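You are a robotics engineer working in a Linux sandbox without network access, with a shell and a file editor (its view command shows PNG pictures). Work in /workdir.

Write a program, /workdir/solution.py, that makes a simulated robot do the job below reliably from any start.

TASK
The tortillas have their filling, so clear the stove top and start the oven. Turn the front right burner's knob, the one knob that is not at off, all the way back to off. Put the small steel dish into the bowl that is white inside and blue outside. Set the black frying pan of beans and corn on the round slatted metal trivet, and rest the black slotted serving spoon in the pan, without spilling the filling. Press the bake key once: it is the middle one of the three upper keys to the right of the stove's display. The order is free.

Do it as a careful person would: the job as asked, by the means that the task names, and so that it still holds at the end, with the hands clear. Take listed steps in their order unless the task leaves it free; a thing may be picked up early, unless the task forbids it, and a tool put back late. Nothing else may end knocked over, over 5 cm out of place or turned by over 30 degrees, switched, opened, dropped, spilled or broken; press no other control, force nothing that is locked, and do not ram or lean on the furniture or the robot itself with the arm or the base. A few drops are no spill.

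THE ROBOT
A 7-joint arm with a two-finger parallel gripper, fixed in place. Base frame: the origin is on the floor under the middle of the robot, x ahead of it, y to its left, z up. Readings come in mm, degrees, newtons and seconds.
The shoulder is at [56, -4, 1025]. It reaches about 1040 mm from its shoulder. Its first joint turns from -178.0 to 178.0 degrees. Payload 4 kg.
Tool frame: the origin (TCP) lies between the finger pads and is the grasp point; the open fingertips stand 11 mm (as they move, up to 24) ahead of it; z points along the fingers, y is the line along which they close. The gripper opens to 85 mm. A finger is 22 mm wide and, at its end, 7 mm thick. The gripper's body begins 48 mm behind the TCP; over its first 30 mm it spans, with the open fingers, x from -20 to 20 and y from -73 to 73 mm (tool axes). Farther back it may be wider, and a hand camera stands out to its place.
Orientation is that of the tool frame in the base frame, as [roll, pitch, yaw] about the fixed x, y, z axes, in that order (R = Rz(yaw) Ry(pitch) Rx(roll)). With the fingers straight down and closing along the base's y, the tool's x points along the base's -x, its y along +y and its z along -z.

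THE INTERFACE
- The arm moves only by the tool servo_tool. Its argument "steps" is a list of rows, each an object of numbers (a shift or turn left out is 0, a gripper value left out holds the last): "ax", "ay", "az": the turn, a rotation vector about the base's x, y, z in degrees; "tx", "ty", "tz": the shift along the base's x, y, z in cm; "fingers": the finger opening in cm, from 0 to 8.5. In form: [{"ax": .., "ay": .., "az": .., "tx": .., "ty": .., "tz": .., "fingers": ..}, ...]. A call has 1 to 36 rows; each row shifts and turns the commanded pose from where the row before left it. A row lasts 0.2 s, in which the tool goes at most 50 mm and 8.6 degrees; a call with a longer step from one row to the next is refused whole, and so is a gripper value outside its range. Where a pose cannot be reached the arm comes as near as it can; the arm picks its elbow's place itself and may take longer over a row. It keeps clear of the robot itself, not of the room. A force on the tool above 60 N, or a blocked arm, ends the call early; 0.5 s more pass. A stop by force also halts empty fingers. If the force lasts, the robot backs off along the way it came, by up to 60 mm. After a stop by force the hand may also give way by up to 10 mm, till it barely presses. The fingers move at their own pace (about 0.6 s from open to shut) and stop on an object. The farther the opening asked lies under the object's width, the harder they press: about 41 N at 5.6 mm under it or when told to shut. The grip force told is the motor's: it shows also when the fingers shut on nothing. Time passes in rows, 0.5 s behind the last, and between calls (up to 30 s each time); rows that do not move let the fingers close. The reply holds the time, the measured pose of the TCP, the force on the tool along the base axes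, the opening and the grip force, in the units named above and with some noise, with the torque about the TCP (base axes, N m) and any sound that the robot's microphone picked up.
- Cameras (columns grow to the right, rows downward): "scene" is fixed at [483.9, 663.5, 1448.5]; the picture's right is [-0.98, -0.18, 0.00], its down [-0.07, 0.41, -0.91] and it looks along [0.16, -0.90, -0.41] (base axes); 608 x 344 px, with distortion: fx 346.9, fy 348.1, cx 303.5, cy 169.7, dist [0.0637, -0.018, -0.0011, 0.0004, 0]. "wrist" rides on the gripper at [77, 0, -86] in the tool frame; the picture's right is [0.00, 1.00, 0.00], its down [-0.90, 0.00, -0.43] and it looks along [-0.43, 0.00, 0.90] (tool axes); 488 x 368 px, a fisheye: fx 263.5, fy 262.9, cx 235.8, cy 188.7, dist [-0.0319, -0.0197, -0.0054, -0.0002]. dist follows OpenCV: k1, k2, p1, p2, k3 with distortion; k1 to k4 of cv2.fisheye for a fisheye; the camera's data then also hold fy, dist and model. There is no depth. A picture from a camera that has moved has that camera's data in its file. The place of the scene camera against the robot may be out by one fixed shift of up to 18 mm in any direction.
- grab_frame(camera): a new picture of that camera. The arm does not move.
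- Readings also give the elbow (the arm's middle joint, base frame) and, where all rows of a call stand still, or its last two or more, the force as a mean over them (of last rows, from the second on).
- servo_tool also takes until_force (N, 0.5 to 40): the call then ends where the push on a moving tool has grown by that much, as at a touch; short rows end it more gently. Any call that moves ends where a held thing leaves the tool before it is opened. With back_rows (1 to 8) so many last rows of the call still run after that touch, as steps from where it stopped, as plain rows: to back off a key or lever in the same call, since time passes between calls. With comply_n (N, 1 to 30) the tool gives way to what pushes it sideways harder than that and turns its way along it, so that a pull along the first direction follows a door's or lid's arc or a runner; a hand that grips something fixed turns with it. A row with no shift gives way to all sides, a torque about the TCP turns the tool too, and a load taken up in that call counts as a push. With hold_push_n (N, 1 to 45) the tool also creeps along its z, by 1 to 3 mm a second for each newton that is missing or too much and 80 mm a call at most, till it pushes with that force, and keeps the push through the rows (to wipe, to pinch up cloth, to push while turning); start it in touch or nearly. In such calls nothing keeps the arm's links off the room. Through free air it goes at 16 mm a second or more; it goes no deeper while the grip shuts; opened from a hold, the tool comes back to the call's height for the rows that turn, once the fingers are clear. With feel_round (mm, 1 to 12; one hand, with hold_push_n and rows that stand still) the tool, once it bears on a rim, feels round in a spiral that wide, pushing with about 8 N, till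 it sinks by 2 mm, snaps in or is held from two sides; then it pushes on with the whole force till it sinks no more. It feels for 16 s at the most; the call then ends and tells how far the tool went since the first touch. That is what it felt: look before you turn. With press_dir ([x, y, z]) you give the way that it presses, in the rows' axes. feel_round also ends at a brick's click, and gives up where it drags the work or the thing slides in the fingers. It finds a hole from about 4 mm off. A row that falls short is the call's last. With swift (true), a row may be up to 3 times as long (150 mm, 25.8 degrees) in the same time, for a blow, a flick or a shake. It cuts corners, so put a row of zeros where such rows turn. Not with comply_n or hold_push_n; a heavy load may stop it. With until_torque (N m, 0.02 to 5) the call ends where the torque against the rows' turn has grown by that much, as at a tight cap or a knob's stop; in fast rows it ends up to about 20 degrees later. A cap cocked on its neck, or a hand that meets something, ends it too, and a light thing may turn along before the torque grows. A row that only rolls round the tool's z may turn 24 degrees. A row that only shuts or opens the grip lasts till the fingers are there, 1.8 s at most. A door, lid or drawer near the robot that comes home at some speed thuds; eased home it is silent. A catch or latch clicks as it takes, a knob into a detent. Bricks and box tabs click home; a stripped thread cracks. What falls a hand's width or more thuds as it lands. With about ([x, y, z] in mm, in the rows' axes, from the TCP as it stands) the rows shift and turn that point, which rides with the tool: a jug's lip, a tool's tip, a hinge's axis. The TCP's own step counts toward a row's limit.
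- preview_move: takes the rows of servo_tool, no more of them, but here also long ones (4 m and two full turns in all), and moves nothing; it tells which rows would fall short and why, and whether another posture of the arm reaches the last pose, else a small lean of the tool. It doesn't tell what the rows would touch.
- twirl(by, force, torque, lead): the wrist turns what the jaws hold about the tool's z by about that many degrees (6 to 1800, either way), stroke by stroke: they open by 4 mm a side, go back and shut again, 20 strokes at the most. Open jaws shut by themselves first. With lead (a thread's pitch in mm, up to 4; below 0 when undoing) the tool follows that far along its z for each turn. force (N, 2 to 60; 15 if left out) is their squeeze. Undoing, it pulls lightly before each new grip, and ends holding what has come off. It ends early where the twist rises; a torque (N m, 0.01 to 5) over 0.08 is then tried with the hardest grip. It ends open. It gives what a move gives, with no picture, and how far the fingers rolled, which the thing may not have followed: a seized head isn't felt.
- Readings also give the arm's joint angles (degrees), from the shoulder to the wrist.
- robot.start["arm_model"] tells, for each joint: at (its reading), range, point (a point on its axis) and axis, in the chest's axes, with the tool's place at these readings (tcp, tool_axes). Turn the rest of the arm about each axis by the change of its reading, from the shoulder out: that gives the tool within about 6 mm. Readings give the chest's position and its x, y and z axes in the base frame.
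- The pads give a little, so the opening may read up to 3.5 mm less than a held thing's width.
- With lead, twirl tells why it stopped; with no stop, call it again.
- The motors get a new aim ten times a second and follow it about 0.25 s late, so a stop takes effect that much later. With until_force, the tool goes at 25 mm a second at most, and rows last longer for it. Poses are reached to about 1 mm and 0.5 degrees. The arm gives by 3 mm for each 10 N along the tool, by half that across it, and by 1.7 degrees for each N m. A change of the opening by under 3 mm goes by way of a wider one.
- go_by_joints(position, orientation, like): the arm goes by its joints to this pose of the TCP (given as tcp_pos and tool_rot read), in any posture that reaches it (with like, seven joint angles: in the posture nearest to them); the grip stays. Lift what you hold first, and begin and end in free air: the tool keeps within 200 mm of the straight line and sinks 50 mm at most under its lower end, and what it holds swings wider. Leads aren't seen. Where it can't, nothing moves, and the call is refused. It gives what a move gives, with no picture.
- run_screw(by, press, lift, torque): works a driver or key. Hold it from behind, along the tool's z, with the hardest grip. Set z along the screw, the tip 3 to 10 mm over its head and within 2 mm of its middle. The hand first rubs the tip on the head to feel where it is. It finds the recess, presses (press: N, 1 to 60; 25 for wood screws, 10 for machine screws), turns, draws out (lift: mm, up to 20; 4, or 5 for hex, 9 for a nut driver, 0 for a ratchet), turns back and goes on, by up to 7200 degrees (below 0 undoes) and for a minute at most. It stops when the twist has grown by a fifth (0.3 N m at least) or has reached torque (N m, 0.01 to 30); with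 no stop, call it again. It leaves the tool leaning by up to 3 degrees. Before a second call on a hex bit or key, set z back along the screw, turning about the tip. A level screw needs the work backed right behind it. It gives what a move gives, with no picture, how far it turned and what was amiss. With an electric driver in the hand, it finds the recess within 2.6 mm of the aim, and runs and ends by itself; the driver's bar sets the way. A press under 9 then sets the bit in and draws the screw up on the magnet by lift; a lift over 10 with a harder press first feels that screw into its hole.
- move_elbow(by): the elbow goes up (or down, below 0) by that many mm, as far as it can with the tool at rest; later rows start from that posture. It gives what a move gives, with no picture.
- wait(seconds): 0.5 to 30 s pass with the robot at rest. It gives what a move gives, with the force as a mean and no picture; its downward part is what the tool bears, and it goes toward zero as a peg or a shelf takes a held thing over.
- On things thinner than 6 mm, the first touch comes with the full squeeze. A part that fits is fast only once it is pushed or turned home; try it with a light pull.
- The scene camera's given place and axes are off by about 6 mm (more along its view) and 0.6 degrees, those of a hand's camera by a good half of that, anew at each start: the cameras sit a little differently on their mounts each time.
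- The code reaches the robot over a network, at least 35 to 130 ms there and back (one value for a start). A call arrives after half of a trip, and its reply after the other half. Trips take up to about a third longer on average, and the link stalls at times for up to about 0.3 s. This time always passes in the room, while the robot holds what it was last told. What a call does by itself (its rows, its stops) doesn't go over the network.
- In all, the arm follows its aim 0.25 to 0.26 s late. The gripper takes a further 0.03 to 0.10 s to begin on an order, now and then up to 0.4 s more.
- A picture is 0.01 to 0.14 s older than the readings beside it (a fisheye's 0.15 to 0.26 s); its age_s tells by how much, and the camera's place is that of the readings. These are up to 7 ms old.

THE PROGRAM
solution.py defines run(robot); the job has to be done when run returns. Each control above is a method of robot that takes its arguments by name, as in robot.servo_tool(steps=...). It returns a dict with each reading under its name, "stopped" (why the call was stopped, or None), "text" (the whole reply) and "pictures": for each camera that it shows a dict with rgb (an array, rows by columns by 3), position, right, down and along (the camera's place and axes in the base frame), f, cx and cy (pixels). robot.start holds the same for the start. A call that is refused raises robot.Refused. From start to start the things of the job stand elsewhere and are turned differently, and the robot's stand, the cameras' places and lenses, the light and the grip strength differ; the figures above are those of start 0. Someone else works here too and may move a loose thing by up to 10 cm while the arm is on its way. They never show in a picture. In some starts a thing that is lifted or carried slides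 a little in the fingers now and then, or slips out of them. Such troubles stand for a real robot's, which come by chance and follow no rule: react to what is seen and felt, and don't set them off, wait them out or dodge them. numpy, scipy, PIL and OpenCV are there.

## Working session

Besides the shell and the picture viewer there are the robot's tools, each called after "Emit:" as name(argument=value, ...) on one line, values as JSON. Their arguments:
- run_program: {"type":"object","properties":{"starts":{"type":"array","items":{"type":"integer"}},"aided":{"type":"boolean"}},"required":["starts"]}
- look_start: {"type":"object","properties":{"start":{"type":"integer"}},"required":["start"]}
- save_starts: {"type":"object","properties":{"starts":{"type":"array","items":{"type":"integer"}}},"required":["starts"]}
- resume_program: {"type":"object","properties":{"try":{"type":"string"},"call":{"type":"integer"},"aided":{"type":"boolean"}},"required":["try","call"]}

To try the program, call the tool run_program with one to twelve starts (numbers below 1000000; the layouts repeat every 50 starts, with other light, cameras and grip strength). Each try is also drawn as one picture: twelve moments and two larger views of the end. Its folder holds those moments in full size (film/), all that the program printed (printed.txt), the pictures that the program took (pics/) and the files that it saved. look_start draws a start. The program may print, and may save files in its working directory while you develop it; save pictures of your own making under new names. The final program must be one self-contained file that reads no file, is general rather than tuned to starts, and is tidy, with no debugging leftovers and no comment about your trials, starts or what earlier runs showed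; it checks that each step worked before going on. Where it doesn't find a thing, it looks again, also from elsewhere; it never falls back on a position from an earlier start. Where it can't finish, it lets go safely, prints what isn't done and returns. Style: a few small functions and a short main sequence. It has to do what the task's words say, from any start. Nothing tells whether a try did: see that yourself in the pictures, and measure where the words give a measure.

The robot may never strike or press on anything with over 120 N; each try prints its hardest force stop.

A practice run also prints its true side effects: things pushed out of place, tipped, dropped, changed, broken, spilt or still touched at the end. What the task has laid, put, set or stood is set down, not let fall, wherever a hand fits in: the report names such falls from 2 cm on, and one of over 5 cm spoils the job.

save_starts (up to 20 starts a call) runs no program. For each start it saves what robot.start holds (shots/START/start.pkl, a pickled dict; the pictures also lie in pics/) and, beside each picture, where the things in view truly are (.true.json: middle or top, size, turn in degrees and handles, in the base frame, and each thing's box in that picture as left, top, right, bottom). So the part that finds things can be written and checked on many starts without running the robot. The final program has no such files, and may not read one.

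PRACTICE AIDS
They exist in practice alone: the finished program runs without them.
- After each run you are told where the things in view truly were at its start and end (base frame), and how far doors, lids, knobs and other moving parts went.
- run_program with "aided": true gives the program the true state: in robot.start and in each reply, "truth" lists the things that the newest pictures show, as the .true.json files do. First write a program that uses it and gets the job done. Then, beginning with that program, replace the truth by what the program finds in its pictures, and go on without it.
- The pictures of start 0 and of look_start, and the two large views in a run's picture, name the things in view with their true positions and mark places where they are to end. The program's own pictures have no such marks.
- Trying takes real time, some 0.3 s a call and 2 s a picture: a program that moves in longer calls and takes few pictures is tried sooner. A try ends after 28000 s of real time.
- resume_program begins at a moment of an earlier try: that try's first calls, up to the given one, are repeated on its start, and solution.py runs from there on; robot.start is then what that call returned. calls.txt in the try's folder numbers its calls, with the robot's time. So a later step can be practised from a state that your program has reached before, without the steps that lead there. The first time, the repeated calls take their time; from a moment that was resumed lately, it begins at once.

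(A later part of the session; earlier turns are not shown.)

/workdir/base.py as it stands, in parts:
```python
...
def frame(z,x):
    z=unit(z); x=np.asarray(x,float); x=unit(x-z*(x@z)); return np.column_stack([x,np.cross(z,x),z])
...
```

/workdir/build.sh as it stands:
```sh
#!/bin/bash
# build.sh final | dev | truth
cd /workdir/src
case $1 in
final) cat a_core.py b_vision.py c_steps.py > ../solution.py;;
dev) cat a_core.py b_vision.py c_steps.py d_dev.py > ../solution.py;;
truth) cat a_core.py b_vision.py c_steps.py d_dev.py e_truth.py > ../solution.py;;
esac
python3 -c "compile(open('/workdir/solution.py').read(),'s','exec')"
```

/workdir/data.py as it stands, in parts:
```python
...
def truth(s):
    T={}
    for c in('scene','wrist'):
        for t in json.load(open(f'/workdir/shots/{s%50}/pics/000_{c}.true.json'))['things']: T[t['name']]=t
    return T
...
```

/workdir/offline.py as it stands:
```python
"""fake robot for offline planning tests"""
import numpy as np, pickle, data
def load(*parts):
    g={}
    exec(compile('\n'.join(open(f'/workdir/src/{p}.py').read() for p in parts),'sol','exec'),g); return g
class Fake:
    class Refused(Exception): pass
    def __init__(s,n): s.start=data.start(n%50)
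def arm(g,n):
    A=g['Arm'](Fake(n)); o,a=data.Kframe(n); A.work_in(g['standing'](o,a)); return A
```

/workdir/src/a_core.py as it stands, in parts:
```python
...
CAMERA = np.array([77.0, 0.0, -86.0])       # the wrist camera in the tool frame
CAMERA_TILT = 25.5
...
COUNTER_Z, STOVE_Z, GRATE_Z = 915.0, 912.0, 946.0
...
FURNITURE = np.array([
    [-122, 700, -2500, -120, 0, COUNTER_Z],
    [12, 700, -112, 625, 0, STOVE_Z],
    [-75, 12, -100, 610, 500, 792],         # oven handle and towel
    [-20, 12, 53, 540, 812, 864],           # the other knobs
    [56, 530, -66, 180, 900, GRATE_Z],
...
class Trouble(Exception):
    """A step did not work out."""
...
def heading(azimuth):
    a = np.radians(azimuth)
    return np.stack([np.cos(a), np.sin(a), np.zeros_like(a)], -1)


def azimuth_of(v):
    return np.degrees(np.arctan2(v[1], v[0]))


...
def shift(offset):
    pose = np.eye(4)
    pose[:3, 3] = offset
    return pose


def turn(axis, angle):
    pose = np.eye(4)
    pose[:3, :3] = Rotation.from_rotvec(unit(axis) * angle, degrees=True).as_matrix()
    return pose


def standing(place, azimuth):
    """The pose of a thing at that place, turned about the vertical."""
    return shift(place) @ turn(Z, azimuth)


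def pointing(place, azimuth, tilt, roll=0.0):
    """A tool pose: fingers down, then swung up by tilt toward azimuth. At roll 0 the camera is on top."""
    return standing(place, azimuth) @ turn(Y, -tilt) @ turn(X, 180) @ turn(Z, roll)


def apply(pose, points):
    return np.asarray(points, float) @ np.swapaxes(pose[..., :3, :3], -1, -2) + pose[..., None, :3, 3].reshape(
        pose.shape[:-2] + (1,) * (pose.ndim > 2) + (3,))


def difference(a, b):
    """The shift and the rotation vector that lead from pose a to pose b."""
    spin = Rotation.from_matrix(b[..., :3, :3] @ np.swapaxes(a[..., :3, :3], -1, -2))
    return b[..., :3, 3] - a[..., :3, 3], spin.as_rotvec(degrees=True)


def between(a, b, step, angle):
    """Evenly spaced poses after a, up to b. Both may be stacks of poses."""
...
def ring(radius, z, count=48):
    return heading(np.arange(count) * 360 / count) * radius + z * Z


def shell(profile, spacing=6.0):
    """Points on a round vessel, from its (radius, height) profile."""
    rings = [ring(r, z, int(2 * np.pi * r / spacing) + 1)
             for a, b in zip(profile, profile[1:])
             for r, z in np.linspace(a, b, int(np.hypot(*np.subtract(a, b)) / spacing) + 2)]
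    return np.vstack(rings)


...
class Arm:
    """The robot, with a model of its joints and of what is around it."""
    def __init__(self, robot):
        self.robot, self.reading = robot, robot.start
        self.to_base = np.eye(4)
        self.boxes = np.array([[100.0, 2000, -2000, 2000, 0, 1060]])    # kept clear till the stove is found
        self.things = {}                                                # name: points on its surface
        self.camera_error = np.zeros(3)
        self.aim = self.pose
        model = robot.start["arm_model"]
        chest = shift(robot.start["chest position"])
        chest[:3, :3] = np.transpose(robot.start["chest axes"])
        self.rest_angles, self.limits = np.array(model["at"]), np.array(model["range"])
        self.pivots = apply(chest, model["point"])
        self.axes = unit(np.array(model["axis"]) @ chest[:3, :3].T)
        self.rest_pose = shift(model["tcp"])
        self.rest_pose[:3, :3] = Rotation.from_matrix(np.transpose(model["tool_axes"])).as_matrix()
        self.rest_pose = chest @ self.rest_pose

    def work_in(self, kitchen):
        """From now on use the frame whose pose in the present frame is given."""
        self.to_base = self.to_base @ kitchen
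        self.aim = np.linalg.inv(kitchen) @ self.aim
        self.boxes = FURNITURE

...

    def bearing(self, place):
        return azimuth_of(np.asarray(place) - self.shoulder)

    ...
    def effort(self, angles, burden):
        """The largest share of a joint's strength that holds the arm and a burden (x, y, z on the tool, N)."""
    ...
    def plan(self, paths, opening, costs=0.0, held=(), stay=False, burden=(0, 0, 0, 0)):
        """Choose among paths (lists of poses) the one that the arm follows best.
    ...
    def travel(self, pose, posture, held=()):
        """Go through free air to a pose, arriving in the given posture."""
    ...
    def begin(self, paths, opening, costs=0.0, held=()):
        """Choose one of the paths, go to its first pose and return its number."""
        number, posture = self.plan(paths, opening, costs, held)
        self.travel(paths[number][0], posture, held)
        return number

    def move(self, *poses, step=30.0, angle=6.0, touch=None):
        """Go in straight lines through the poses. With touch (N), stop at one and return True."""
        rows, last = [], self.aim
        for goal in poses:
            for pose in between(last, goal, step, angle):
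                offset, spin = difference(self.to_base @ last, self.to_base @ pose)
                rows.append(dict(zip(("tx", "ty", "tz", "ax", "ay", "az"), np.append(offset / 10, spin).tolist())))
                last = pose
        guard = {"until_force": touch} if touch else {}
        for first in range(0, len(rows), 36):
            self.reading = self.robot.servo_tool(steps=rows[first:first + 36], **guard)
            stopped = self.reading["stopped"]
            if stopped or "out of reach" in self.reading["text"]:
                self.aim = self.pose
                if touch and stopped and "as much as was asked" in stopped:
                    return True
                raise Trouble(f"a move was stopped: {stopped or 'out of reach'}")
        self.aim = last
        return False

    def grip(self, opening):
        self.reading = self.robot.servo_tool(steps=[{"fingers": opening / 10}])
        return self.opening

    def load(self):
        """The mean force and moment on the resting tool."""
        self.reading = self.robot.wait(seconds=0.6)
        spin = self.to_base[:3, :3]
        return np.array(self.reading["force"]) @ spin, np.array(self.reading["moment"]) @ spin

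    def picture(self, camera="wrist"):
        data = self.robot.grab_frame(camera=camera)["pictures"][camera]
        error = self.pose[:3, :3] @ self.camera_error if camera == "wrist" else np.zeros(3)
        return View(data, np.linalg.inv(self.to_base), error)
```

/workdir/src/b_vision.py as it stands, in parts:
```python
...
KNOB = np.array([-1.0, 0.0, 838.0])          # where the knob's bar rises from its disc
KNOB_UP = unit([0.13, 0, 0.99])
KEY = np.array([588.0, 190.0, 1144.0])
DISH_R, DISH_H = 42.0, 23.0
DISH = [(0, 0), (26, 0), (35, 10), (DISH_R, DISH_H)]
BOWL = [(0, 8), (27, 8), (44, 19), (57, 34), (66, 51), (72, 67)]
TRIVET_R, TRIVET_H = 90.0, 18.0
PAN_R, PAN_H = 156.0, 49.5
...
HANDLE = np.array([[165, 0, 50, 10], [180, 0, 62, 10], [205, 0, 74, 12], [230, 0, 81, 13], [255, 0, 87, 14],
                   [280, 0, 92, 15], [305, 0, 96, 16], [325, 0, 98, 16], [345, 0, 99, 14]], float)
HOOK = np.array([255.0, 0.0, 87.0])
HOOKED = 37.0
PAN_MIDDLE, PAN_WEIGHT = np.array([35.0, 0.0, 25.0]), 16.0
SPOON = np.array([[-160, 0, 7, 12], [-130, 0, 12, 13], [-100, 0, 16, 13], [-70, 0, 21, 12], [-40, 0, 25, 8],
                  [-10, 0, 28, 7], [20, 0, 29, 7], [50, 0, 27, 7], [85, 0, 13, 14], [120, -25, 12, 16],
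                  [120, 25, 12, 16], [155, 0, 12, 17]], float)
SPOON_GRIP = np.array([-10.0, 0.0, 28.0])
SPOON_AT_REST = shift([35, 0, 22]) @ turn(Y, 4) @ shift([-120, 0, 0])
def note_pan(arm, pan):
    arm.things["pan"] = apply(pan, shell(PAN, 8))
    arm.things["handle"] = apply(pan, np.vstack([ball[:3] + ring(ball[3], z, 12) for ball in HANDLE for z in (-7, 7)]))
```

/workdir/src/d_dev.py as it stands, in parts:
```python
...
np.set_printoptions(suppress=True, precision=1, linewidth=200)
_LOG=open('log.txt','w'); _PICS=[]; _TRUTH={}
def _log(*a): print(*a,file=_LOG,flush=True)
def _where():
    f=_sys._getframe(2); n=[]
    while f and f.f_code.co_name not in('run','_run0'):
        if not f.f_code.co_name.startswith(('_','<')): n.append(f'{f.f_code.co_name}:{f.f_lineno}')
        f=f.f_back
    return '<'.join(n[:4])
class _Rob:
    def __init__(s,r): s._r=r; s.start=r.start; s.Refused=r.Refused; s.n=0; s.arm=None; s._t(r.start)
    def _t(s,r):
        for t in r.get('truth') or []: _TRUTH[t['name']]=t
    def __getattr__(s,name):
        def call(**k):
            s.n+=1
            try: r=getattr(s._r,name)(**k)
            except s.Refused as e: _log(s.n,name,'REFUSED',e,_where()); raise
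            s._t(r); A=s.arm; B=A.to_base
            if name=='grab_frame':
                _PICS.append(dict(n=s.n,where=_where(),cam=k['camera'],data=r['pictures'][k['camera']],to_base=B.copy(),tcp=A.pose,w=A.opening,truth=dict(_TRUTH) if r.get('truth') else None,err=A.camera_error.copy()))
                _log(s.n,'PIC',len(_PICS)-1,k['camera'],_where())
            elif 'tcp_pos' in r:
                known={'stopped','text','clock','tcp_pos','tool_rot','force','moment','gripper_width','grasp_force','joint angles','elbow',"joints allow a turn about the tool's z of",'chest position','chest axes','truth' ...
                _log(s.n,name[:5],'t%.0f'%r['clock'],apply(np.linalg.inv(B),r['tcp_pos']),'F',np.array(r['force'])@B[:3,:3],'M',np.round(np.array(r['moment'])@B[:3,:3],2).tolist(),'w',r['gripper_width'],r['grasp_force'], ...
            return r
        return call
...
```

View /tmp/a.png

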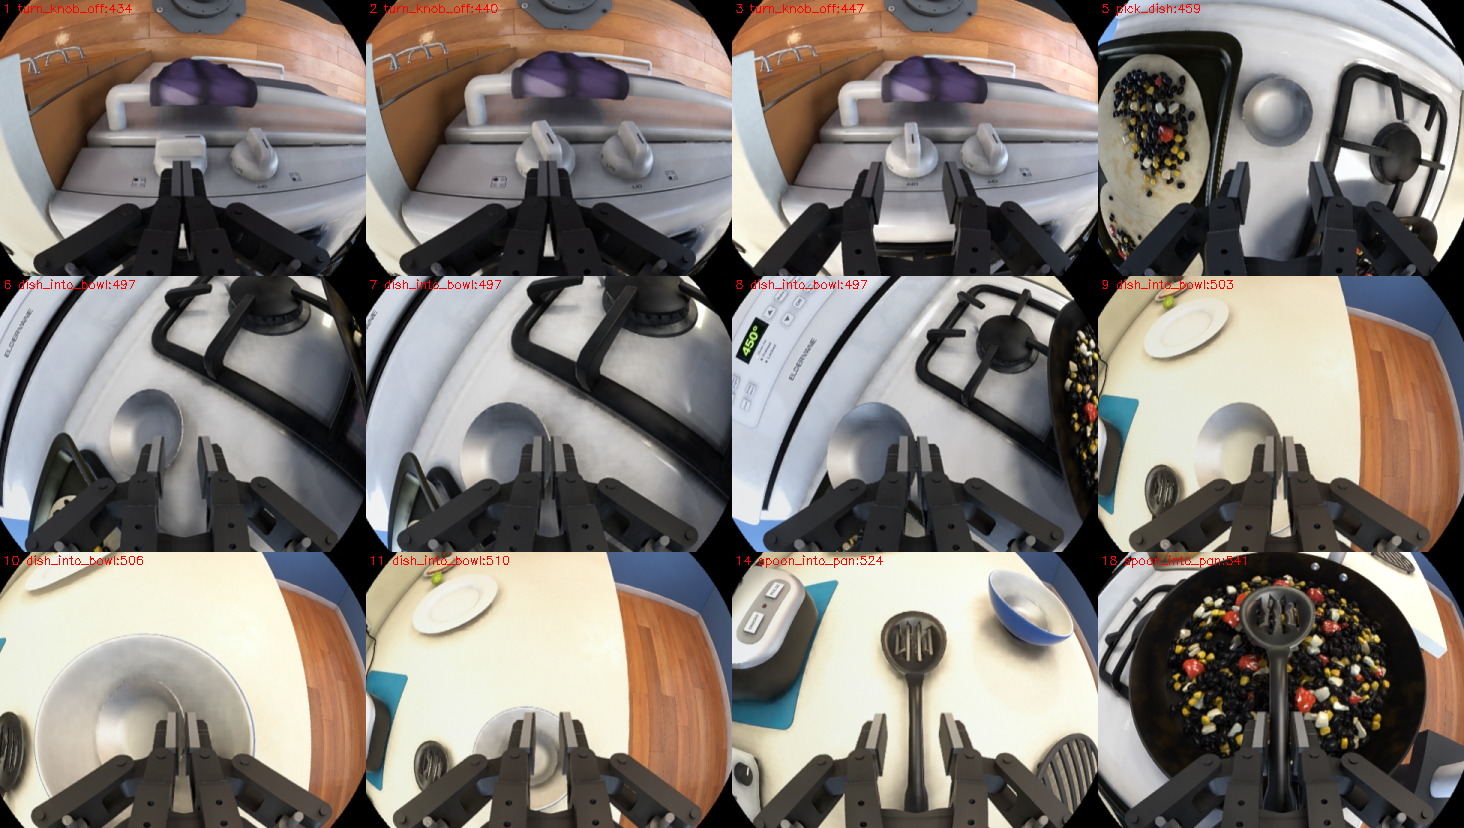

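```bash
cd /workdir
cat > src/c_steps.py <<'E'
# ---------------------------------------------------------------- looking for things

def look_at(arm, place, distance, held=(), side=0):
    """Take a picture of a place from about that far, as steeply as the arm allows."""
    sight = turn(Y, 8 - CAMERA_TILT)[:3, 2]
    options = list(itertools.product((1, 0.85, 1.2), (-25, 0, 25), range(0, 61, 10), (0, 180)))
    poses = [pointing(place, arm.bearing(place) + swing, slant + (CAMERA_TILT - 8) * (1 if roll == 0 else -1), roll)
             @ shift(-CAMERA - part * distance * sight) for part, swing, slant, roll in options]
    costs = [abs(slant - abs(side)) + 0.1 * abs(swing - side) + 30 * abs(part - 1) for part, swing, slant, _ in options]
    arm.begin([[pose] for pose in poses], 85, np.array(costs), held)
    return arm.picture()


def find(arm, spot, places, distance, held=()):
    """Look over the places in turn till the thing is spotted, then measure it from close by."""
    for side, place in itertools.product((0, 25), np.array(places, float)):
        view = look_at(arm, place, 1.3 * distance, held, side)
        pose = spot(view, place, 450)
        if pose is not None:
            pose = spot(look_at(arm, pose[:3, 3], distance, held, side), pose[:3, 3], 120)
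        if pose is not None:
            return pose
    raise Trouble(f"the {spot.__name__[5:]} is not to be seen")


def find_pan(arm, places=([170, 0, 990], [30, -350, 980]), held=()):
    pan = find(arm, spot_pan, places, 380, held)
    note_pan(arm, pan)
    return pan


def find_bowl(arm, places=([60, -600, 950], [100, -780, 950]), held=()):
    bowl = find(arm, spot_bowl, places, 300, held)
    arm.things["bowl"] = apply(bowl, shell(BOWL, 4))
    return bowl


def check_unmoved(arm, spot, pose):
    """A last look from where the hand is, just before it takes hold."""
    seen = spot(arm.picture(), pose[:3, 3], 120)
    if seen is not None and np.linalg.norm(seen[:2, 3] - pose[:2, 3]) > 8:
        raise Trouble(f"the {spot.__name__[5:]} has been moved")


# ---------------------------------------------------------------- taking and putting

def pick(arm, paths, costs, opening, spot, pose, width):
    """Take a thing along the best of the paths (over it, next to it, at it). Returns the path's number."""
    arm.grip(opening)
    number = arm.begin(paths, opening, costs)
    over, near, grasp = paths[number]
    arm.way_out = [near, over]
    arm.move(near)
    check_unmoved(arm, spot, pose)
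    if arm.move(grasp, touch=6) and np.linalg.norm(arm.aim[:3, 3] - grasp[:3, 3]) > 6:
        raise Trouble("the fingers met something on the way in")
    arm.grip(0)
    arm.way_out, arm.taken_from = [], paths[number]
    arm.move(shift(30 * Z) @ arm.aim, step=10)
    arm.move(over)
    check_grip(arm, width)
    return number


def check_grip(arm, width):
    if arm.opening < width:
        arm.taken_from = None
        raise Trouble("the fingers are empty")


def put(arm, over, rest, opening, slack):
    """Lower the held thing from over its place till it rests, let go and draw back."""
    arm.way_out = [over]
    arm.move(shift(30 * Z) @ rest)
    if arm.move(shift(-slack * Z) @ rest, touch=2.5) and arm.aim[2, 3] > rest[2, 3] + 20:
        raise Trouble("something is in the way below")
    arm.grip(opening)
    arm.way_out, arm.taken_from = [], None
    arm.move(arm.aim @ shift(-25 * Z), step=10)
    arm.move(over)


def withdraw(arm):
    """After trouble: get the hand into free air, and put back what it holds."""
    way, arm.way_out = arm.way_out, []
    arm.move(*way)
    if arm.taken_from is not None and arm.opening > 2:
        over, _, grasp = arm.taken_from
        arm.begin([[over, grasp]], arm.opening)
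        put(arm, over, grasp, arm.opening + 15, 3)
    arm.taken_from = None


# ---------------------------------------------------------------- the knob

def at_knob(knob, tilt, right, up, out=0.0):
    """Fingers down, their tips level with the front of the knob's bar and offset from its middle."""
    return pointing(knob - right * Y + up * KNOB_UP - out * X, 0, tilt, 180) @ shift([14, 0, -24])


def push_knob(arm, knob, tilt, angle):
    """Push the right end of the bar down with the shut fingers."""
    arc = [at_knob(knob, tilt, 7.5 + 14 * np.cos(a) + 6 * np.sin(a), 6 * np.cos(a) - 14 * np.sin(a))
           for a in np.radians(np.linspace(max(80 - angle, 0), 75, 6))]
    arm.grip(0)
    arm.move(at_knob(knob, tilt, 21, 40), shift(8 * KNOB_UP) @ arc[0])
    arm.move(*arc, touch=15)
    arm.move(at_knob(knob, tilt, 20, 0), at_knob(knob, tilt, 20, 40))


def pinch_knob(arm, knob, tilt):
    """Shut the fingers on the bar, which sets it upright."""
    arm.grip(56)
    arm.move(at_knob(knob, tilt, 0, 40))
    arm.move(at_knob(knob, tilt, 0, -14), touch=8)
    arm.grip(7)
    arm.load()
    arm.grip(40)


def turn_knob_off(arm):
    tilts = np.array([4, 8, 12, 16, 20])
    paths = [[at_knob(KNOB, tilt, 0, 190, 15), at_knob(KNOB, tilt, 0, 60, 15), at_knob(KNOB, tilt, 0, -14)]
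             for tilt in tilts]
    number = arm.begin(paths, 50, 2 * tilts)
    over, near, _ = paths[number]
    arm.way_out = [near, over]
    for _ in range(5):
        arm.move(near)
        arm.grip(56)
        knob, angle = find_knob(arm)
        if angle < 5:
            return withdraw(arm)
        if angle > 28:
            push_knob(arm, knob, tilts[number], angle)
        else:
            pinch_knob(arm, knob, tilts[number])
    raise Trouble("the knob is not at off")


# ---------------------------------------------------------------- the dish

def rim_pinch(side, lean, flare=28):
    """A tool pose in the dish's frame that pinches its rim, leaning along the wall, camera up."""
    return (turn(Z, side) @ shift([-DISH_R, 0, DISH_H]) @ turn(Y, -flare) @ turn(X, lean) @ turn(X, 180)
            @ turn(Z, -90 * np.sign(lean)) @ shift(-13 * Z))


def pick_dish(arm, dish):
    """Pinch the dish's rim and lift it. Returns the dish's pose in the tool frame."""
    options = list(itertools.product(range(-180, 180, 10), (-50, -42, -35, 35, 42, 50), (28, 18)))
    pinches = [dish @ rim_pinch(*option) for option in options]
    paths = [[shift(90 * Z) @ pinch @ shift(-40 * Z), pinch @ shift(-40 * Z), pinch] for pinch in pinches]
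    costs = np.array([abs(abs(lean) - 42) + 2 * (28 - flare) for _, lean, flare in options])
    side, lean, _ = options[pick(arm, paths, costs, 22, spot_dish, dish, 1.5)]
    return np.linalg.inv(rim_pinch(side, lean))


def ways_into_bowl(arm, bowl, in_hand):
    """Paths that bring the held dish down into the bowl, and what each costs."""
    centre, wall = bowl[:3, 3], np.array(BOWL, float)
    points = apply(in_hand, shell(DISH, 10))
    paths, costs = [], []
    for swing, tilt, roll in itertools.product((-15, 0, 15), range(25, 65, 5), range(-50, 51, 10)):
        pose = pointing([0, 0, 0], arm.bearing(centre) + swing, tilt, roll)
        slope = np.degrees(np.arccos((pose @ in_hand)[2, 2]))
        for ahead in (0, 8) if slope < 36 else ():
            placed = shift(ahead * heading(arm.bearing(centre)) - apply(pose @ in_hand, DISH_H / 2 * Z)) @ pose
            spots = apply(placed, points)
            height = (np.interp(np.hypot(spots[:, 0], spots[:, 1]), *wall.T) - spots[:, 2]).max()
            for spare in (0, 8, 16):
                paths.append([shift(centre + (height + up) * Z) @ placed for up in (120, spare)])
                costs.append(2 * (height + 2 * spare) + 0.5 * slope)
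    return paths, np.array(costs)


def dish_into_bowl(arm):
    bowl = find_bowl(arm)
    if holds_dish(arm.picture(), bowl):
        return
    in_hand = pick_dish(arm, find(arm, spot_dish, DISH_PLACES, 250))
    held = np.c_[apply(in_hand, ring(DISH_R - 12, DISH_H / 2, 8)), np.full(8, 12)]
    bowl = find_bowl(arm, [bowl[:3, 3]], held)
    paths, costs = ways_into_bowl(arm, bowl, in_hand)
    number, posture = arm.plan(paths, 10, costs)
    over, rest = paths[number]
    arm.travel(over, posture, held)
    check_grip(arm, 1.5)
    put(arm, over, rest, 16, 4)
    bowl = find_bowl(arm, [bowl[:3, 3]])
    if not holds_dish(arm.picture(), bowl):
        raise Trouble("the dish is not in the bowl")


# ---------------------------------------------------------------- the spoon

def pick_spoon(arm, spoon):
    """Pinch the spoon's shaft where it balances and lift it. Returns its pose in the tool frame."""
    options = list(itertools.product(range(-50, 51, 10), range(-20, 21, 10), (0, 180)))
    pinches = [spoon @ shift(SPOON_GRIP) @ turn(X, across) @ pointing([0, 0, 0], 0, along, roll) @ shift(-14 * Z)
               for along, across, roll in options]
    paths = [[shift(150 * Z) @ pinch, shift(50 * Z) @ pinch, pinch] for pinch in pinches]
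    costs = np.array([0.3 * abs(along) + 1.5 * abs(across) for along, across, _ in options])
    return np.linalg.inv(pinches[pick(arm, paths, costs, 36, spot_spoon, spoon, 5)]) @ spoon


def spoon_into_pan(arm):
    pan = find_pan(arm)
    if holds_spoon(arm.picture(), pan):
        return
    in_hand = pick_spoon(arm, find(arm, spot_spoon, SPOON_PLACES, 330))
    held = np.c_[apply(in_hand, SPOON[:, :3]), SPOON[:, 3]]
    pan = find_pan(arm, [pan[:3, 3] + PAN_H * Z], held)
    sides = np.arange(-30, 76, 15)
    rests = [pan @ turn(Z, side) @ SPOON_AT_REST @ np.linalg.inv(in_hand) for side in sides]
    number, posture = arm.plan([[shift(130 * Z) @ rest, rest] for rest in rests], 25, 0.5 * np.abs(sides - 45))
    over = shift(130 * Z) @ rests[number]
    arm.travel(over, posture, held)
    check_grip(arm, 5)
    put(arm, over, rests[number], 30, 10)
    pan = find_pan(arm, [pan[:3, 3] + PAN_H * Z])
    if not holds_spoon(arm.picture(), pan):
        raise Trouble("the spoon is not in the pan")


# ---------------------------------------------------------------- the pan

def hook(pan, roll, back=0.0, up=0.0):
    """The open hand lying level across the pan's handle, its fingers rolled up from level by that angle.

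    Rolled to HOOKED, one finger bears the handle from below and the other holds its end down.
    """
    return shift(up * Z) @ pan @ shift(HOOK + (8 - back) * Y) @ turn(Y, -roll) @ pointing([0, 0, 0], 90, 90)


def carry_poses(pan, goal):
    """The pan's poses on its way, at the height from which it starts or at which it ends."""
    start, end = (shift((max(pan[2, 3], goal[2, 3]) - pose[2, 3]) * Z) @ pose for pose in (pan, goal))
    return [start] + between(start, end, np.linalg.norm(end[:3, 3] - start[:3, 3]) / 5.5 + 1e-3, 361)


def carry_path(pan, goal):
    return ([hook(pan, LOOSE, 45, 90), hook(pan, LOOSE, 45), hook(pan, LOOSE)]
            + [hook(pose, HOOKED, up=35) for pose in carry_poses(pan, goal)]
            + [hook(goal, HOOKED), hook(goal, LOOSE), hook(goal, LOOSE, 42), hook(goal, LOOSE, 42, 90)])


def plan_carry(arm, pan, trivet, twists):
    """How far to turn the pan where it stands, its pose on the trivet and the posture to begin in."""
    options, paths, costs = [], [], []
    for twist, handle in itertools.product(twists, range(-190, -60, 10)):
        goal = standing(trivet[:3, 3] + TRIVET_H * Z - 8 * heading(handle), handle)
        overhang = max(0, FURNITURE[0, 0] - apply(goal, HANDLE[-1, :3])[0])
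        options.append((twist, goal))
        paths.append(carry_path(pan @ turn(Z, twist), goal))
        costs.append(abs(twist) + 30 * (twist != 0) + 0.2 * overhang)
    arm.forget("pan", "handle")
    burden = np.append(apply(np.linalg.inv(hook(np.eye(4), HOOKED)), PAN_MIDDLE), PAN_WEIGHT)
    try:
        number, posture = arm.plan(paths, 85, np.array(costs), burden=burden)
    finally:
        note_pan(arm, pan)
    return *options[number], posture


def twist_pan(arm, pan, twist):
    """Turn the pan where it stands, by its handle pinched from above."""
    options = list(itertools.product((0, 15, 30), (0, 180)))
    paths = []
    for tilt, roll in options:
        pinch = shift(HOOK) @ pointing([0, 0, 0], 0, tilt, roll) @ shift(-8 * Z)
        arc = [pan @ turn(Z, part) @ pinch for part in np.linspace(0, twist, 7)]
        paths.append([shift(90 * Z) @ arc[0]] + arc + [shift(90 * Z) @ arc[-1]])
    arm.grip(65)
    path = paths[arm.begin(paths, 65, np.array([tilt for tilt, _ in options]))]
    if not arm.move(path[1], touch=6):
        arm.grip(0)
        arm.move(*path[2:-1], step=10)
        arm.grip(65)
    arm.move(shift(90 * Z) @ arm.aim)


def weight_borne(arm):
    return -arm.load()[0][2]


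def set_pan_down(arm, pan):
    """Lower the hooked pan to that pose, ease the hook and draw the hand out."""
    arm.move(hook(pan, HOOKED - GIVE), step=5)
    arm.move(hook(pan, HOOKED), angle=1)
    arm.move(hook(pan, LOOSE), angle=3)
    for _ in range(3):
        if weight_borne(arm) > 3:
            pan = shift(-6 * Z) @ pan
            arm.move(hook(pan, LOOSE), step=3)
    arm.move(hook(pan, LOOSE, 42), hook(pan, LOOSE, 42, 90), step=15)
    note_pan(arm, pan)


def carry_pan(arm, pan, goal, posture):
    arm.grip(85)
    arm.travel(hook(pan, LOOSE, 45, 90), posture)
    arm.way_out = [hook(pan, LOOSE, 45), hook(pan, LOOSE, 45, 90)]
    arm.move(hook(pan, LOOSE, 45))
    arm.picture()
    if arm.move(hook(pan, LOOSE), touch=5):
        raise Trouble("the fingers met the pan's handle on the way in")
    arm.way_out, standing_at = [], pan
    try:
        arm.move(hook(pan, HOOKED), angle=3)
        arm.move(hook(pan, HOOKED - GIVE, up=8), angle=1)
        for number, pose in enumerate(carry_poses(pan, goal)):
            arm.move(hook(pose, HOOKED - GIVE, up=38), step=12 if number else 6, angle=2)
            arm.picture()
            arm.picture("scene")
            if weight_borne(arm) < 0.6 * PAN_WEIGHT:
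                raise Trouble("the pan does not hang in the hand")
            standing_at = pose
        standing_at = goal
    finally:
        set_pan_down(arm, standing_at)


def pan_onto_trivet(arm):
    pan = find_pan(arm)
    trivet = find(arm, spot_trivet, TRIVET_PLACES, 300)
    twist, goal, posture = plan_carry(arm, pan, trivet, (0, -20, -10, 10, 15, 20, 25, 30))
    if twist:
        twist_pan(arm, pan, twist)
        pan = find_pan(arm)
        trivet = find(arm, spot_trivet, [trivet[:3, 3]], 300)
        _, goal, posture = plan_carry(arm, pan, trivet, (0,))
    carry_pan(arm, pan, goal, posture)
    pan = find_pan(arm, [goal[:3, 3] + PAN_H * Z])
    print("pan off", pan[:3, 3] - goal[:3, 3])
    look_at(arm, goal[:3, 3], 330, side=50)


# ---------------------------------------------------------------- the key

def at_key(key, swing, roll, gap):
    return pointing(key, swing, 78, roll) @ shift((-24 - gap) * Z)


def press_bake_key(arm):
    if arm.key_touched:
        raise Trouble("the key has been touched once, and is not pressed again")
    options = list(itertools.product((0, -10, 10, -20, 20), (0, 180)))
    paths = [[at_key(KEY, swing, roll, gap) for gap in (110, 10)] for swing, roll in options]
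    swing, roll = options[arm.begin(paths, 0, np.array([abs(swing) for swing, _ in options]))]
    arm.way_out = [at_key(KEY, swing, roll, 110)]
    arm.grip(50)
    arm.move(at_key(KEY, swing, roll, 40))
    key = find_key(arm)
    arm.grip(0)
    arm.move(at_key(key, swing, roll, 12))
    arm.picture()
    arm.key_touched = arm.move(at_key(key, swing, roll, -12), step=2, touch=7, recoil=20)
    withdraw(arm)
    arm.picture()
    if not arm.key_touched:
        raise Trouble("the fingers did not reach the key")


# ---------------------------------------------------------------- the job

def attempt(arm, step, tries=4):
    """Do a step, beginning it anew after trouble. Returns whether it is done."""
    for _ in range(tries):
        try:
            step(arm)
            return True
        except Trouble as trouble:
            print(f"{step.__name__}: {trouble}")
        try:
            withdraw(arm)
        except Trouble as trouble:
            print(f"withdrawing: {trouble}")
    return False


def run(robot):
    arm = Arm(robot)
    steps = [turn_knob_off, dish_into_bowl, spoon_into_pan, pan_onto_trivet, press_bake_key]
    if attempt(arm, find_kitchen):
        steps = [step for step in steps if not attempt(arm, step)]
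    print("Not done: " + ", ".join(step.__name__ for step in steps) if steps else "All done.")
E
python3 - <<'E'
p='/workdir/src/a_core.py'; s=open(p).read()
s=s.replace('''        self.camera_error = np.zeros(3)
''','''        self.way_out = []                                               # poses that lead back to free air
        self.taken_from = None                                          # the path by which a held thing was taken
        self.key_touched = False
        self.camera_error = np.zeros(3)
''')
s=s.replace('''    def bearing(self''','''    def forget(self, *names):
        for name in names:
            self.things.pop(name, None)

    def bearing(self''')
old=s[s.index("    def move(self, *poses"):s.index("    def grip(self")]
new='''    def row(self, a, b):
        offset, spin = difference(self.to_base @ a, self.to_base @ b)
        return dict(zip(("tx", "ty", "tz", "ax", "ay", "az"), np.append(offset / 10, spin).tolist()))

    def move(self, *goals, step=30.0, angle=6.0, touch=None, recoil=0):
        """Go in straight lines through the goals.

        With touch (N), stop at a touch and return True; with recoil (mm), back off from it at once.
        """
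        poses = [self.aim]
        for goal in goals:
            poses += between(poses[-1], goal, step, angle)
        rows = [self.row(a, b) for a, b in zip(poses, poses[1:])]
        guard = {"until_force": touch} if touch else {}
        if recoil:
            poses.append(poses[-1] @ shift(-recoil * Z))
            rows.append(self.row(*poses[-2:]))
            guard["back_rows"] = 1
        for first in range(0, len(rows), 36):
            self.reading = self.robot.servo_tool(steps=rows[first:first + 36], **guard)
            stopped = self.reading["stopped"]
            if stopped or "out of reach" in self.reading["text"]:
                self.aim = self.pose
                if touch and stopped and "as much as was asked" in stopped:
                    return True
                raise Trouble(f"a move was stopped: {stopped or 'out of reach'}")
        self.aim = poses[-1]
        return False

'''
s=s.replace(old,new)
s=s.replace("number, posture = self.plan(paths, opening, costs, held)\n","number, posture = self.plan(paths, opening, costs, held)\n")
open(p,'w').write(s)
p='/workdir/src/b_vision.py'; s=open(p).read()
s=s.replace("HOOKED = 37.0","HOOKED, LOOSE, GIVE = 37.0, 62.0, 5.5")
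s+='''DISH_PLACES = [[400, 250, 920], [200, 240, 920], [100, -300, 920], [100, -620, 920]]
SPOON_PLACES = [[200, -470, 920], [60, -400, 920], [150, -680, 920], [330, 100, 930]]
TRIVET_PLACES = [[30, -370, 920], [60, -570, 920]]
'''
open(p,'w').write(s)
E
cat > src/e_truth.py <<'E'
# ---- development only: finders from the truth
_ARM=[]
def _K(p): return apply(np.linalg.inv(_ARM[0].to_base),p)
def _az(): return azimuth_of(_ARM[0].to_base[:3,0])
def find_kitchen(arm):
    _ARM[:]=[arm]
    k=_TRUTH['front right burner knob']; arm.work_in(standing([*k['centre'][:2],0],round(azimuth_of(-np.array(k['axis']))/45)*45))
    if arm.pose[2,3]<1200: arm.move(shift(100*Z)@arm.aim)
    note_pan(arm,standing([176,51,946],-95))
def _c(t): return _K(t.get('centre',t.get('top')))
def find_knob(arm): arm.picture(); a=_TRUTH['front right burner knob']['now']; _log('## knob',a); return KNOB,a
def find_key(arm): arm.picture(); return KEY
def _get(*names):
    for n in names:
        if n in _NEW: _log('## seen',n,_c(_NEW[n]),_NEW[n].get('yaw')); return _NEW[n]
def spot_dish(view,near,reach):
    t=_get('small steel dish')
    if t: p=_c(t); return shift([p[0],p[1],p[2]-11])
def spot_bowl(view,near,reach):
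    t=_get('leftover bowl','cereal bowl')
    if t: p=_c(t); return shift([p[0],p[1],COUNTER_Z])
def spot_trivet(view,near,reach):
    t=_get('trivet')
    if t: p=_c(t); return shift([p[0],p[1],COUNTER_Z])
def spot_spoon(view,near,reach):
    t=_get('black slotted spoon')
    if t: p=_c(t); h=_K(t['handles'][0]); return standing([p[0],p[1],COUNTER_Z],azimuth_of(p-h))
def spot_pan(view,near,reach):
    t=_get('frying pan')
    if t:
        p=_c(t); h=_K(t['handles'][0]); a=azimuth_of(h-p)+8.7
        return standing([0,0,0],0)@standing([p[0],p[1],p[2]-53],a)@standing([-96.3,-3.6,0],-5)
def holds_dish(view,bowl):
    t=_get('small steel dish'); return bool(t) and np.linalg.norm(_c(t)[:2]-bowl[:2,3])<40
def holds_spoon(view,pan):
    t=_get('black slotted spoon'); return bool(t) and np.linalg.norm(_c(t)[:2]-pan[:2,3])<140
E
python3 - <<'E'
p='/workdir/src/d_dev.py'; s=open(p).read()
s=s.replace("_TRUTH={}","_TRUTH={}; _NEW={}")
s=s.replace("        for t in r.get('truth') or []: _TRUTH[t['name']]=t","        if r.get('pictures'): _NEW.clear()\n        for t in r.get('truth') or []: _TRUTH[t['name']]=_NEW[t['name']]=t")
s=s.replace("truth=dict(_TRUTH) if r.get('truth') else None","truth=dict(_NEW) if r.get('truth') else None,known=dict(_TRUTH)")
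s=s.replace("n[:4]","n[:5]").replace("f.f_code.co_name not in('run','_run0')","f.f_code.co_name not in('run','_run0','attempt')")
s=s.replace("'F',np.array","'e',*[v.round(0).astype(int) for v in difference(A.aim,np.linalg.inv(B)@_P(r))] if name=='wait' else '','F',np.array")
s=s.replace("class _Rob:","def _P(r):\n    p=shift(r['tcp_pos']); p[:3,:3]=Rotation.from_euler('xyz',r['tool_rot'],degrees=True).as_matrix(); return p\nclass _Rob:")
s=s.replace("'chest axes','truth','pictures'}","'chest axes','truth','pictures','mean force','stops so far'}").replace("if a not in known}","if a not in known and not a.startswith('stopped in')}")
open(p,'w').write(s)
E
python3 - <<'E'
import sys; sys.path.insert(0,'/workdir')
import offline,data,numpy as np
g=offline.load('a_core','b_vision'); globals().update({k:v for k,v in g.items() if not k.startswith('__')})
t=data.truth(1)['frying pan']; p=data.toK(1,t['centre']); h=data.toK(1,t['handles'][0]); a=azimuth_of(h-p)+8.7
P=standing([p[0],p[1],p[2]-53],a)@standing([-96.3,-3.6,0],-5); print(P[:3,3],azimuth_of(P[:3,0]),a)
E
./build.sh truth
```

```text
[176.39244146  51.29971714 946.        ] -94.99550287742478 -89.99550287742477
```

Emit:
run_program(starts=[1,2,3,5], aided=true)

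```text
start 1: the program ran to its end; ended at 557 s after 393 calls; force stops 0; side effects: none; picture: runs/012_start1/film.png
truly, at the start (base frame, mm): front right burner knob middle [371.0, -105.0, 838.0], turned to 90.0 degrees (shut 0.0, open 180.0); small steel dish middle [803.0, 151.0, 924.0], turned -57.0 degrees; leftover bowl top [424.0, -828.0, 923.0], turned 13.0 degrees; frying pan middle [551.0, -150.0, 999.0], turned -90.0 degrees; trivet middle [389.0, -553.0, 924.0], turned 113.0 degrees; black slotted spoon middle [598.0, -653.0, 930.0], turned -89.0 degrees; bake key middle [960.0, 85.0, 1144.0], slid to -0.0 (shut 0.0, open 2.0); front tortilla middle [539.0, 348.0, 951.0]
truly, at the end (base frame, mm): front right burner knob middle [371.0, -105.0, 838.0], turned to 0.4 degrees (shut 0.0, open 180.0); small steel dish middle [802.0, 147.0, 924.0], turned -55.0 degrees; frying pan middle [357.0, -632.0, 986.0], turned -115.0 degrees; black slotted spoon middle [372.0, -460.0, 980.0], turned -75.0 degrees; bake key middle [960.0, 85.0, 1144.0], slid to -0.0 (shut 0.0, open 2.0); up arrow key middle [960.0, 110.0, 1143.0], slid to -0.0 (shut 0.0, open 2.0); broil key middle [961.0, 60.0, 1145.0], slid to -0.0 (shut 0.0, open 2.0); off key middle [954.0, 81.0, 1115.0], slid to -0.0 (shut 0.0, open 2.0); down arrow key middle [954.0, 106.0, 1114.0], slid to -0.0 (shut 0.0, open 2.0); key lock key middle [954.0, 57.0, 1116.0], slid to -0.0 (shut 0.0, open 2.0); oven light key middle [961.0, 212.0, 1145.0], slid to -0.0 (shut 0.0, open 2.0); keep warm key middle [954.0, 211.0, 1115.0], slid to -0.0 (shut 0.0, open 2.0); timer key middle [960.0, 236.0, 1144.0], slid to -0.0 (shut 0.0, open 2.0); clock key middle [954.0, 235.0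, 1114.0], slid to -0.0 (shut 0.0, open 2.0); back right burner cap middle [782.0, -47.0, 930.0], turned -90.0 degrees; right grate middle [665.0, -47.0, 927.0], turned -90.0 degrees
truly, parts that move: front right burner knob turns from 0 (shut) to 180 (open) degrees: 90 at the start, 0 to 90 on the way, 0.4 at the end; bake key slides from 0 (shut) to 2 (open) mm: -0 at the start, -0 to -0 on the way, -0 at the end; back right burner knob turns from 0 (shut) to 180 (open) degrees: 0 at the start, 0 to 0 on the way, 0 at the end; back left burner knob turns from 0 (shut) to 180 (open) degrees: 0 at the start, 0 to 0 on the way, 0 at the end; top drawer slides from 0 (shut) to 475 (open) mm: 0 at the start, 0 to 0 on the way, 0 at the end; oven door turns from 0 (shut) to 88 (open) degrees: -0 at the start, -0 to -0 on the way, -0 at the end; second drawer slides from 0 (shut) to 475 (open) mm: 0 at the start, 0 to 0 on the way, 0 at the end; toaster lever slides from 0 (shut) to 58 (open) mm: -0 at the start, -0 to -0 on the way, -0 at the end
turn_knob_off: the knob is not at off
dish_into_bowl: the arm refused a move: it found no way there; nothing moved
dish_into_bowl: the arm refused a move: it found no way there; nothing moved
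dish_into_bowl: the arm refused a move: it found no way there; nothing moved
dish_into_bowl: the arm refused a move: it found no way there; nothing moved
pan off [1.7 2.8 0. ]
press_bake_key: the fingers did not reach the key
press_bake_key: the fingers did not reach the key
press_bake_key: the fingers did not reach the key
press_bake_key: the fingers did not reach the key
Not done: dish_into_bowl, press_bake_key

start 2: the program ran to its end; ended at 701 s after 488 calls; force stops 0; side effects: none; picture: runs/012_start2/film.png
truly, at the start (base frame, mm): front right burner knob middle [371.0, 95.0, 838.0], turned to 90.0 degrees (shut 0.0, open 180.0); small steel dish middle [839.0, 344.0, 924.0], turned -30.0 degrees; leftover bowl top [373.0, -718.0, 923.0], turned 131.0 degrees; frying pan middle [551.0, 50.0, 999.0], turned -90.0 degrees; trivet middle [406.0, -190.0, 924.0], turned -180.0 degrees; black slotted spoon middle [630.0, -315.0, 930.0], turned -90.0 degrees; bake key middle [960.0, 285.0, 1144.0], slid to -0.0 (shut 0.0, open 2.0); back right burner knob middle [371.0, 174.0, 838.0], turned to 0.0 degrees (shut 0.0, open 180.0)
truly, at the end (base frame, mm): front right burner knob middle [371.0, 95.0, 838.0], turned to 3.4 degrees (shut 0.0, open 180.0); frying pan middle [403.0, -277.0, 986.0], turned -95.0 degrees; black slotted spoon middle [358.0, -110.0, 979.0], turned -55.0 degrees; bake key middle [960.0, 285.0, 1144.0], slid to -0.0 (shut 0.0, open 2.0); up arrow key middle [960.0, 310.0, 1143.0], slid to -0.0 (shut 0.0, open 2.0); broil key middle [961.0, 260.0, 1145.0], slid to -0.0 (shut 0.0, open 2.0); off key middle [954.0, 281.0, 1115.0], slid to -0.0 (shut 0.0, open 2.0); down arrow key middle [954.0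, 306.0, 1114.0], slid to -0.0 (shut 0.0, open 2.0); key lock key middle [954.0, 257.0, 1116.0], slid to -0.0 (shut 0.0, open 2.0); oven light key middle [961.0, 412.0, 1145.0], slid to -0.0 (shut 0.0, open 2.0); keep warm key middle [954.0, 411.0, 1115.0], slid to -0.0 (shut 0.0, open 2.0); timer key middle [960.0, 436.0, 1144.0], slid to -0.0 (shut 0.0, open 2.0); clock key middle [954.0, 435.0, 1114.0], slid to -0.0 (shut 0.0, open 2.0); back right burner cap middle [782.0, 153.0, 930.0], turned -90.0 degrees; right grate middle [665.0, 153.0, 927.0], turned -90.0 degrees; back tortilla middle [734.0, 542.0, 952.0]
truly, parts that move: front right burner knob turns from 0 (shut) to 180 (open) degrees: 90 at the start, 0 to 90 on the way, 3.4 at the end; bake key slides from 0 (shut) to 2 (open) mm: -0 at the start, -0 to -0 on the way, -0 at the end; back right burner knob turns from 0 (shut) to 180 (open) degrees: 0 at the start, 0 to 0 on the way, 0 at the end; top drawer slides from 0 (shut) to 475 (open) mm: 0 at the start, 0 to 0 on the way, 0 at the end; back left burner knob turns from 0 (shut) to 180 (open) degrees: 0 at the start, 0 to 0 on the way, 0 at the end; oven door turns from 0 (shut) to 88 (open) degrees: -0 at the start, -0 to -0 on the way, -0 at the end; second drawer slides from 0 (shut) to 475 (open) mm: 0 at the start, 0 to 0 on the way, 0 at the end; toaster lever slides from 0 (shut) to 58 (open) mm: -0 at the start, -0 to -0 on the way, -0 at the end
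turn_knob_off: the knob is not at off
pan off [1.1 0.3 0. ]
pan_onto_trivet: the arm refused a move: it found no way there; nothing moved
pan off [-1.   0.4  0. ]
pan_onto_trivet: the arm refused a move: it found no way there; nothing moved
pan off [-1.   1.4  0. ]
pan_onto_trivet: the arm refused a move: it found no way there; nothing moved
pan off [0.4 1.4 0. ]
pan_onto_trivet: the arm refused a move: it found no way there; nothing moved
press_bake_key: the fingers did not reach the key
press_bake_key: the fingers did not reach the key
press_bake_key: the fingers did not reach the key
press_bake_key: the fingers did not reach the key
Not done: pan_onto_trivet, press_bake_key

start 3: the program ran to its end; ended at 465 s after 313 calls; force stops 0; side effects: none; picture: runs/012_start3/film.png
truly, at the start (base frame, mm): front right burner knob middle [337.0, 188.0, 838.0], turned to 90.0 degrees (shut 0.0, open 180.0); small steel dish middle [345.0, 570.0, 924.0], turned -60.0 degrees; frying pan middle [496.0, 284.0, 999.0], turned -45.0 degrees; trivet middle [643.0, -50.0, 924.0], turned 82.0 degrees; black slotted spoon middle [810.0, 81.0, 930.0], turned -45.0 degrees; bake key middle [619.0, 739.0, 1144.0], slid to -0.0 (shut 0.0, open 2.0); back right burner knob middle [281.0, 244.0, 838.0], turned to 0.0 degrees (shut 0.0, open 180.0)
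truly, at the end (base frame, mm): front right burner knob middle [337.0, 188.0, 838.0], turned to 90.0 degrees (shut 0.0, open 180.0); small steel dish middle [340.0, 574.0, 924.0], turned -54.0 degrees; frying pan middle [676.0, -132.0, 986.0], turned -69.0 degrees; black slotted spoon middle [564.0, -2.0, 980.0], turned -30.0 degrees; bake key middle [619.0, 739.0, 1144.0], slid to -0.0 (shut 0.0, open 2.0); broil key middle [637.0, 722.0, 1145.0], slid to -0.0 (shut 0.0, open 2.0); off key middle [617.0, 732.0, 1115.0], slid to -0.0 (shut 0.0, open 2.0); up arrow key middle [601.0, 757.0, 1143.0], slid to -0.0 (shut 0.0, open 2.0); down arrow key middle [599.0, 750.0, 1114.0], slid to -0.0 (shut 0.0, open 2.0); key lock key middle [634.0, 715.0, 1116.0], slid to -0.0 (shut 0.0, open 2.0); oven light key middle [529.0, 829.0, 1145.0], slid to -0.0 (shut 0.0, open 2.0); keep warm key middle [525.0, 824.0, 1115.0], slid to -0.0 (shut 0.0, open 2.0); timer key middle [512.0, 846.0, 1144.0], slid to -0.0 (shut 0.0, open 2.0); clock key middle [508.0, 841.0, 1114.0], slid to -0.0 (shut 0.0, open 2.0); back right burner cap middle [586.0, 520.0, 930.0], turned -45.0 degrees; right grate middle [503.0, 437.0, 927.0], turned -45.0 degrees
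truly, parts that move: front right burner knob turns from 0 (shut) to 180 (open) degrees: 90 at the start, 90 to 90 on the way, 90 at the end; bake key slides from 0 (shut) to 2 (open) mm: -0 at the start, -0 to -0 on the way, -0 at the end; back right burner knob turns from 0 (shut) to 180 (open) degrees: 0 at the start, 0 to 0 on the way, 0 at the end; top drawer slides from 0 (shut) to 475 (open) mm: 0 at the start, 0 to 0 on the way, 0 at the end; browning dial turns from 0 (shut) to 240 (open) degrees: 100 at the start, 100 to 100 on the way, 100 at the end; blender power key slides from 0 (shut) to 2 (open) mm: -0 at the start, -0 to -0 on the way, -0 at the end; blender pulse key slides from 0 (shut) to 2 (open) mm: -0 at the start, -0 to -0 on the way, -0 at the end; down arrow key slides from 0 (shut) to 2 (open) mm: -0 at the start, -0 to -0 on the way, -0 at the end
turn_knob_off: the arm refused a move: it found no way there; nothing moved
turn_knob_off: the arm refused a move: it found no way there; nothing moved
turn_knob_off: the arm refused a move: it found no way there; nothing moved
turn_knob_off: the arm refused a move: it found no way there; nothing moved
dish_into_bowl: the arm refused a move: it found no way there; nothing moved
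dish_into_bowl: the arm refused a move: it found no way there; nothing moved
dish_into_bowl: the fingers met something on the way in
dish_into_bowl: the fingers met something on the way in
pan off [-2.4  1.1  0. ]
press_bake_key: the fingers did not reach the key
press_bake_key: the fingers did not reach the key
press_bake_key: the fingers did not reach the key
press_bake_key: the fingers did not reach the key
Not done: turn_knob_off, dish_into_bowl, press_bake_key

start 5: the program ran to its end; ended at 548 s after 380 calls; force stops 0; side effects: none; picture: runs/012_start5/film.png
truly, at the start (base frame, mm): front right burner knob middle [321.0, -205.0, 838.0], turned to 90.0 degrees (shut 0.0, open 180.0); small steel dish middle [760.0, 51.0, 924.0], turned -150.0 degrees; leftover bowl top [329.0, -761.0, 923.0], turned -146.0 degrees; frying pan middle [501.0, -250.0, 999.0], turned -90.0 degrees; trivet middle [369.0, -451.0, 924.0], turned -130.0 degrees; black slotted spoon middle [580.0, -615.0, 930.0], turned -90.0 degrees; right grate middle [614.0, -147.0, 927.0], turned -90.0 degrees
truly, at the end (base frame, mm): front right burner knob middle [321.0, -205.0, 838.0], turned to 0.4 degrees (shut 0.0, open 180.0); small steel dish middle [762.0, 42.0, 924.0], turned -167.0 degrees; leftover bowl top [329.0, -761.0, 923.0], turned -146.0 degrees; frying pan middle [335.0, -531.0, 986.0], turned -114.0 degrees; black slotted spoon middle [351.0, -360.0, 980.0], turned -73.0 degrees; bake key middle [910.0, -15.0, 1144.0], slid to -0.0 (shut 0.0, open 2.0); broil key middle [911.0, -40.0, 1145.0], slid to -0.0 (shut 0.0, open 2.0); up arrow key middle [910.0, 10.0, 1143.0], slid to -0.0 (shut 0.0, open 2.0); off key middle [904.0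, -19.0, 1115.0], slid to -0.0 (shut 0.0, open 2.0); down arrow key middle [904.0, 6.0, 1114.0], slid to -0.0 (shut 0.0, open 2.0); key lock key middle [904.0, -43.0, 1116.0], slid to -0.0 (shut 0.0, open 2.0); oven light key middle [911.0, 112.0, 1145.0], slid to -0.0 (shut 0.0, open 2.0); keep warm key middle [904.0, 111.0, 1115.0], slid to -0.0 (shut 0.0, open 2.0); timer key middle [910.0, 136.0, 1144.0], slid to -0.0 (shut 0.0, open 2.0); clock key middle [904.0, 135.0, 1114.0], slid to -0.0 (shut 0.0, open 2.0); back right burner cap middle [732.0, -147.0, 930.0], turned -90.0 degrees
truly, parts that move: front right burner knob turns from 0 (shut) to 180 (open) degrees: 90 at the start, 0.4 to 90 on the way, 0.4 at the end; back right burner knob turns from 0 (shut) to 180 (open) degrees: 0 at the start, 0 to 0 on the way, 0 at the end; top drawer slides from 0 (shut) to 475 (open) mm: 0 at the start, 0 to 0 on the way, 0 at the end; back left burner knob turns from 0 (shut) to 180 (open) degrees: 0 at the start, 0 to 0 on the way, 0 at the end; oven door turns from 0 (shut) to 88 (open) degrees: -0 at the start, -0 to -0 on the way, -0 at the end; second drawer slides from 0 (shut) to 475 (open) mm: 0 at the start, 0 to 0 on the way, 0 at the end; browning dial turns from 0 (shut) to 240 (open) degrees: 100 at the start, 100 to 100 on the way, 100 at the end; toaster lever slides from 0 (shut) to 58 (open) mm: -0 at the start, -0 to -0 on the way, -0 at the end
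dish_into_bowl: the arm refused a move: it found no way there; nothing moved
dish_into_bowl: the arm refused a move: it found no way there; nothing moved
dish_into_bowl: the arm refused a move: it found no way there; nothing moved
dish_into_bowl: the arm refused a move: it found no way there; nothing moved
pan off [-1.4  2.2  0. ]
press_bake_key: the fingers did not reach the key
press_bake_key: the fingers did not reach the key
press_bake_key: the fingers did not reach the key
press_bake_key: the fingers did not reach the key
Not done: dish_into_bowl, press_bake_key
```

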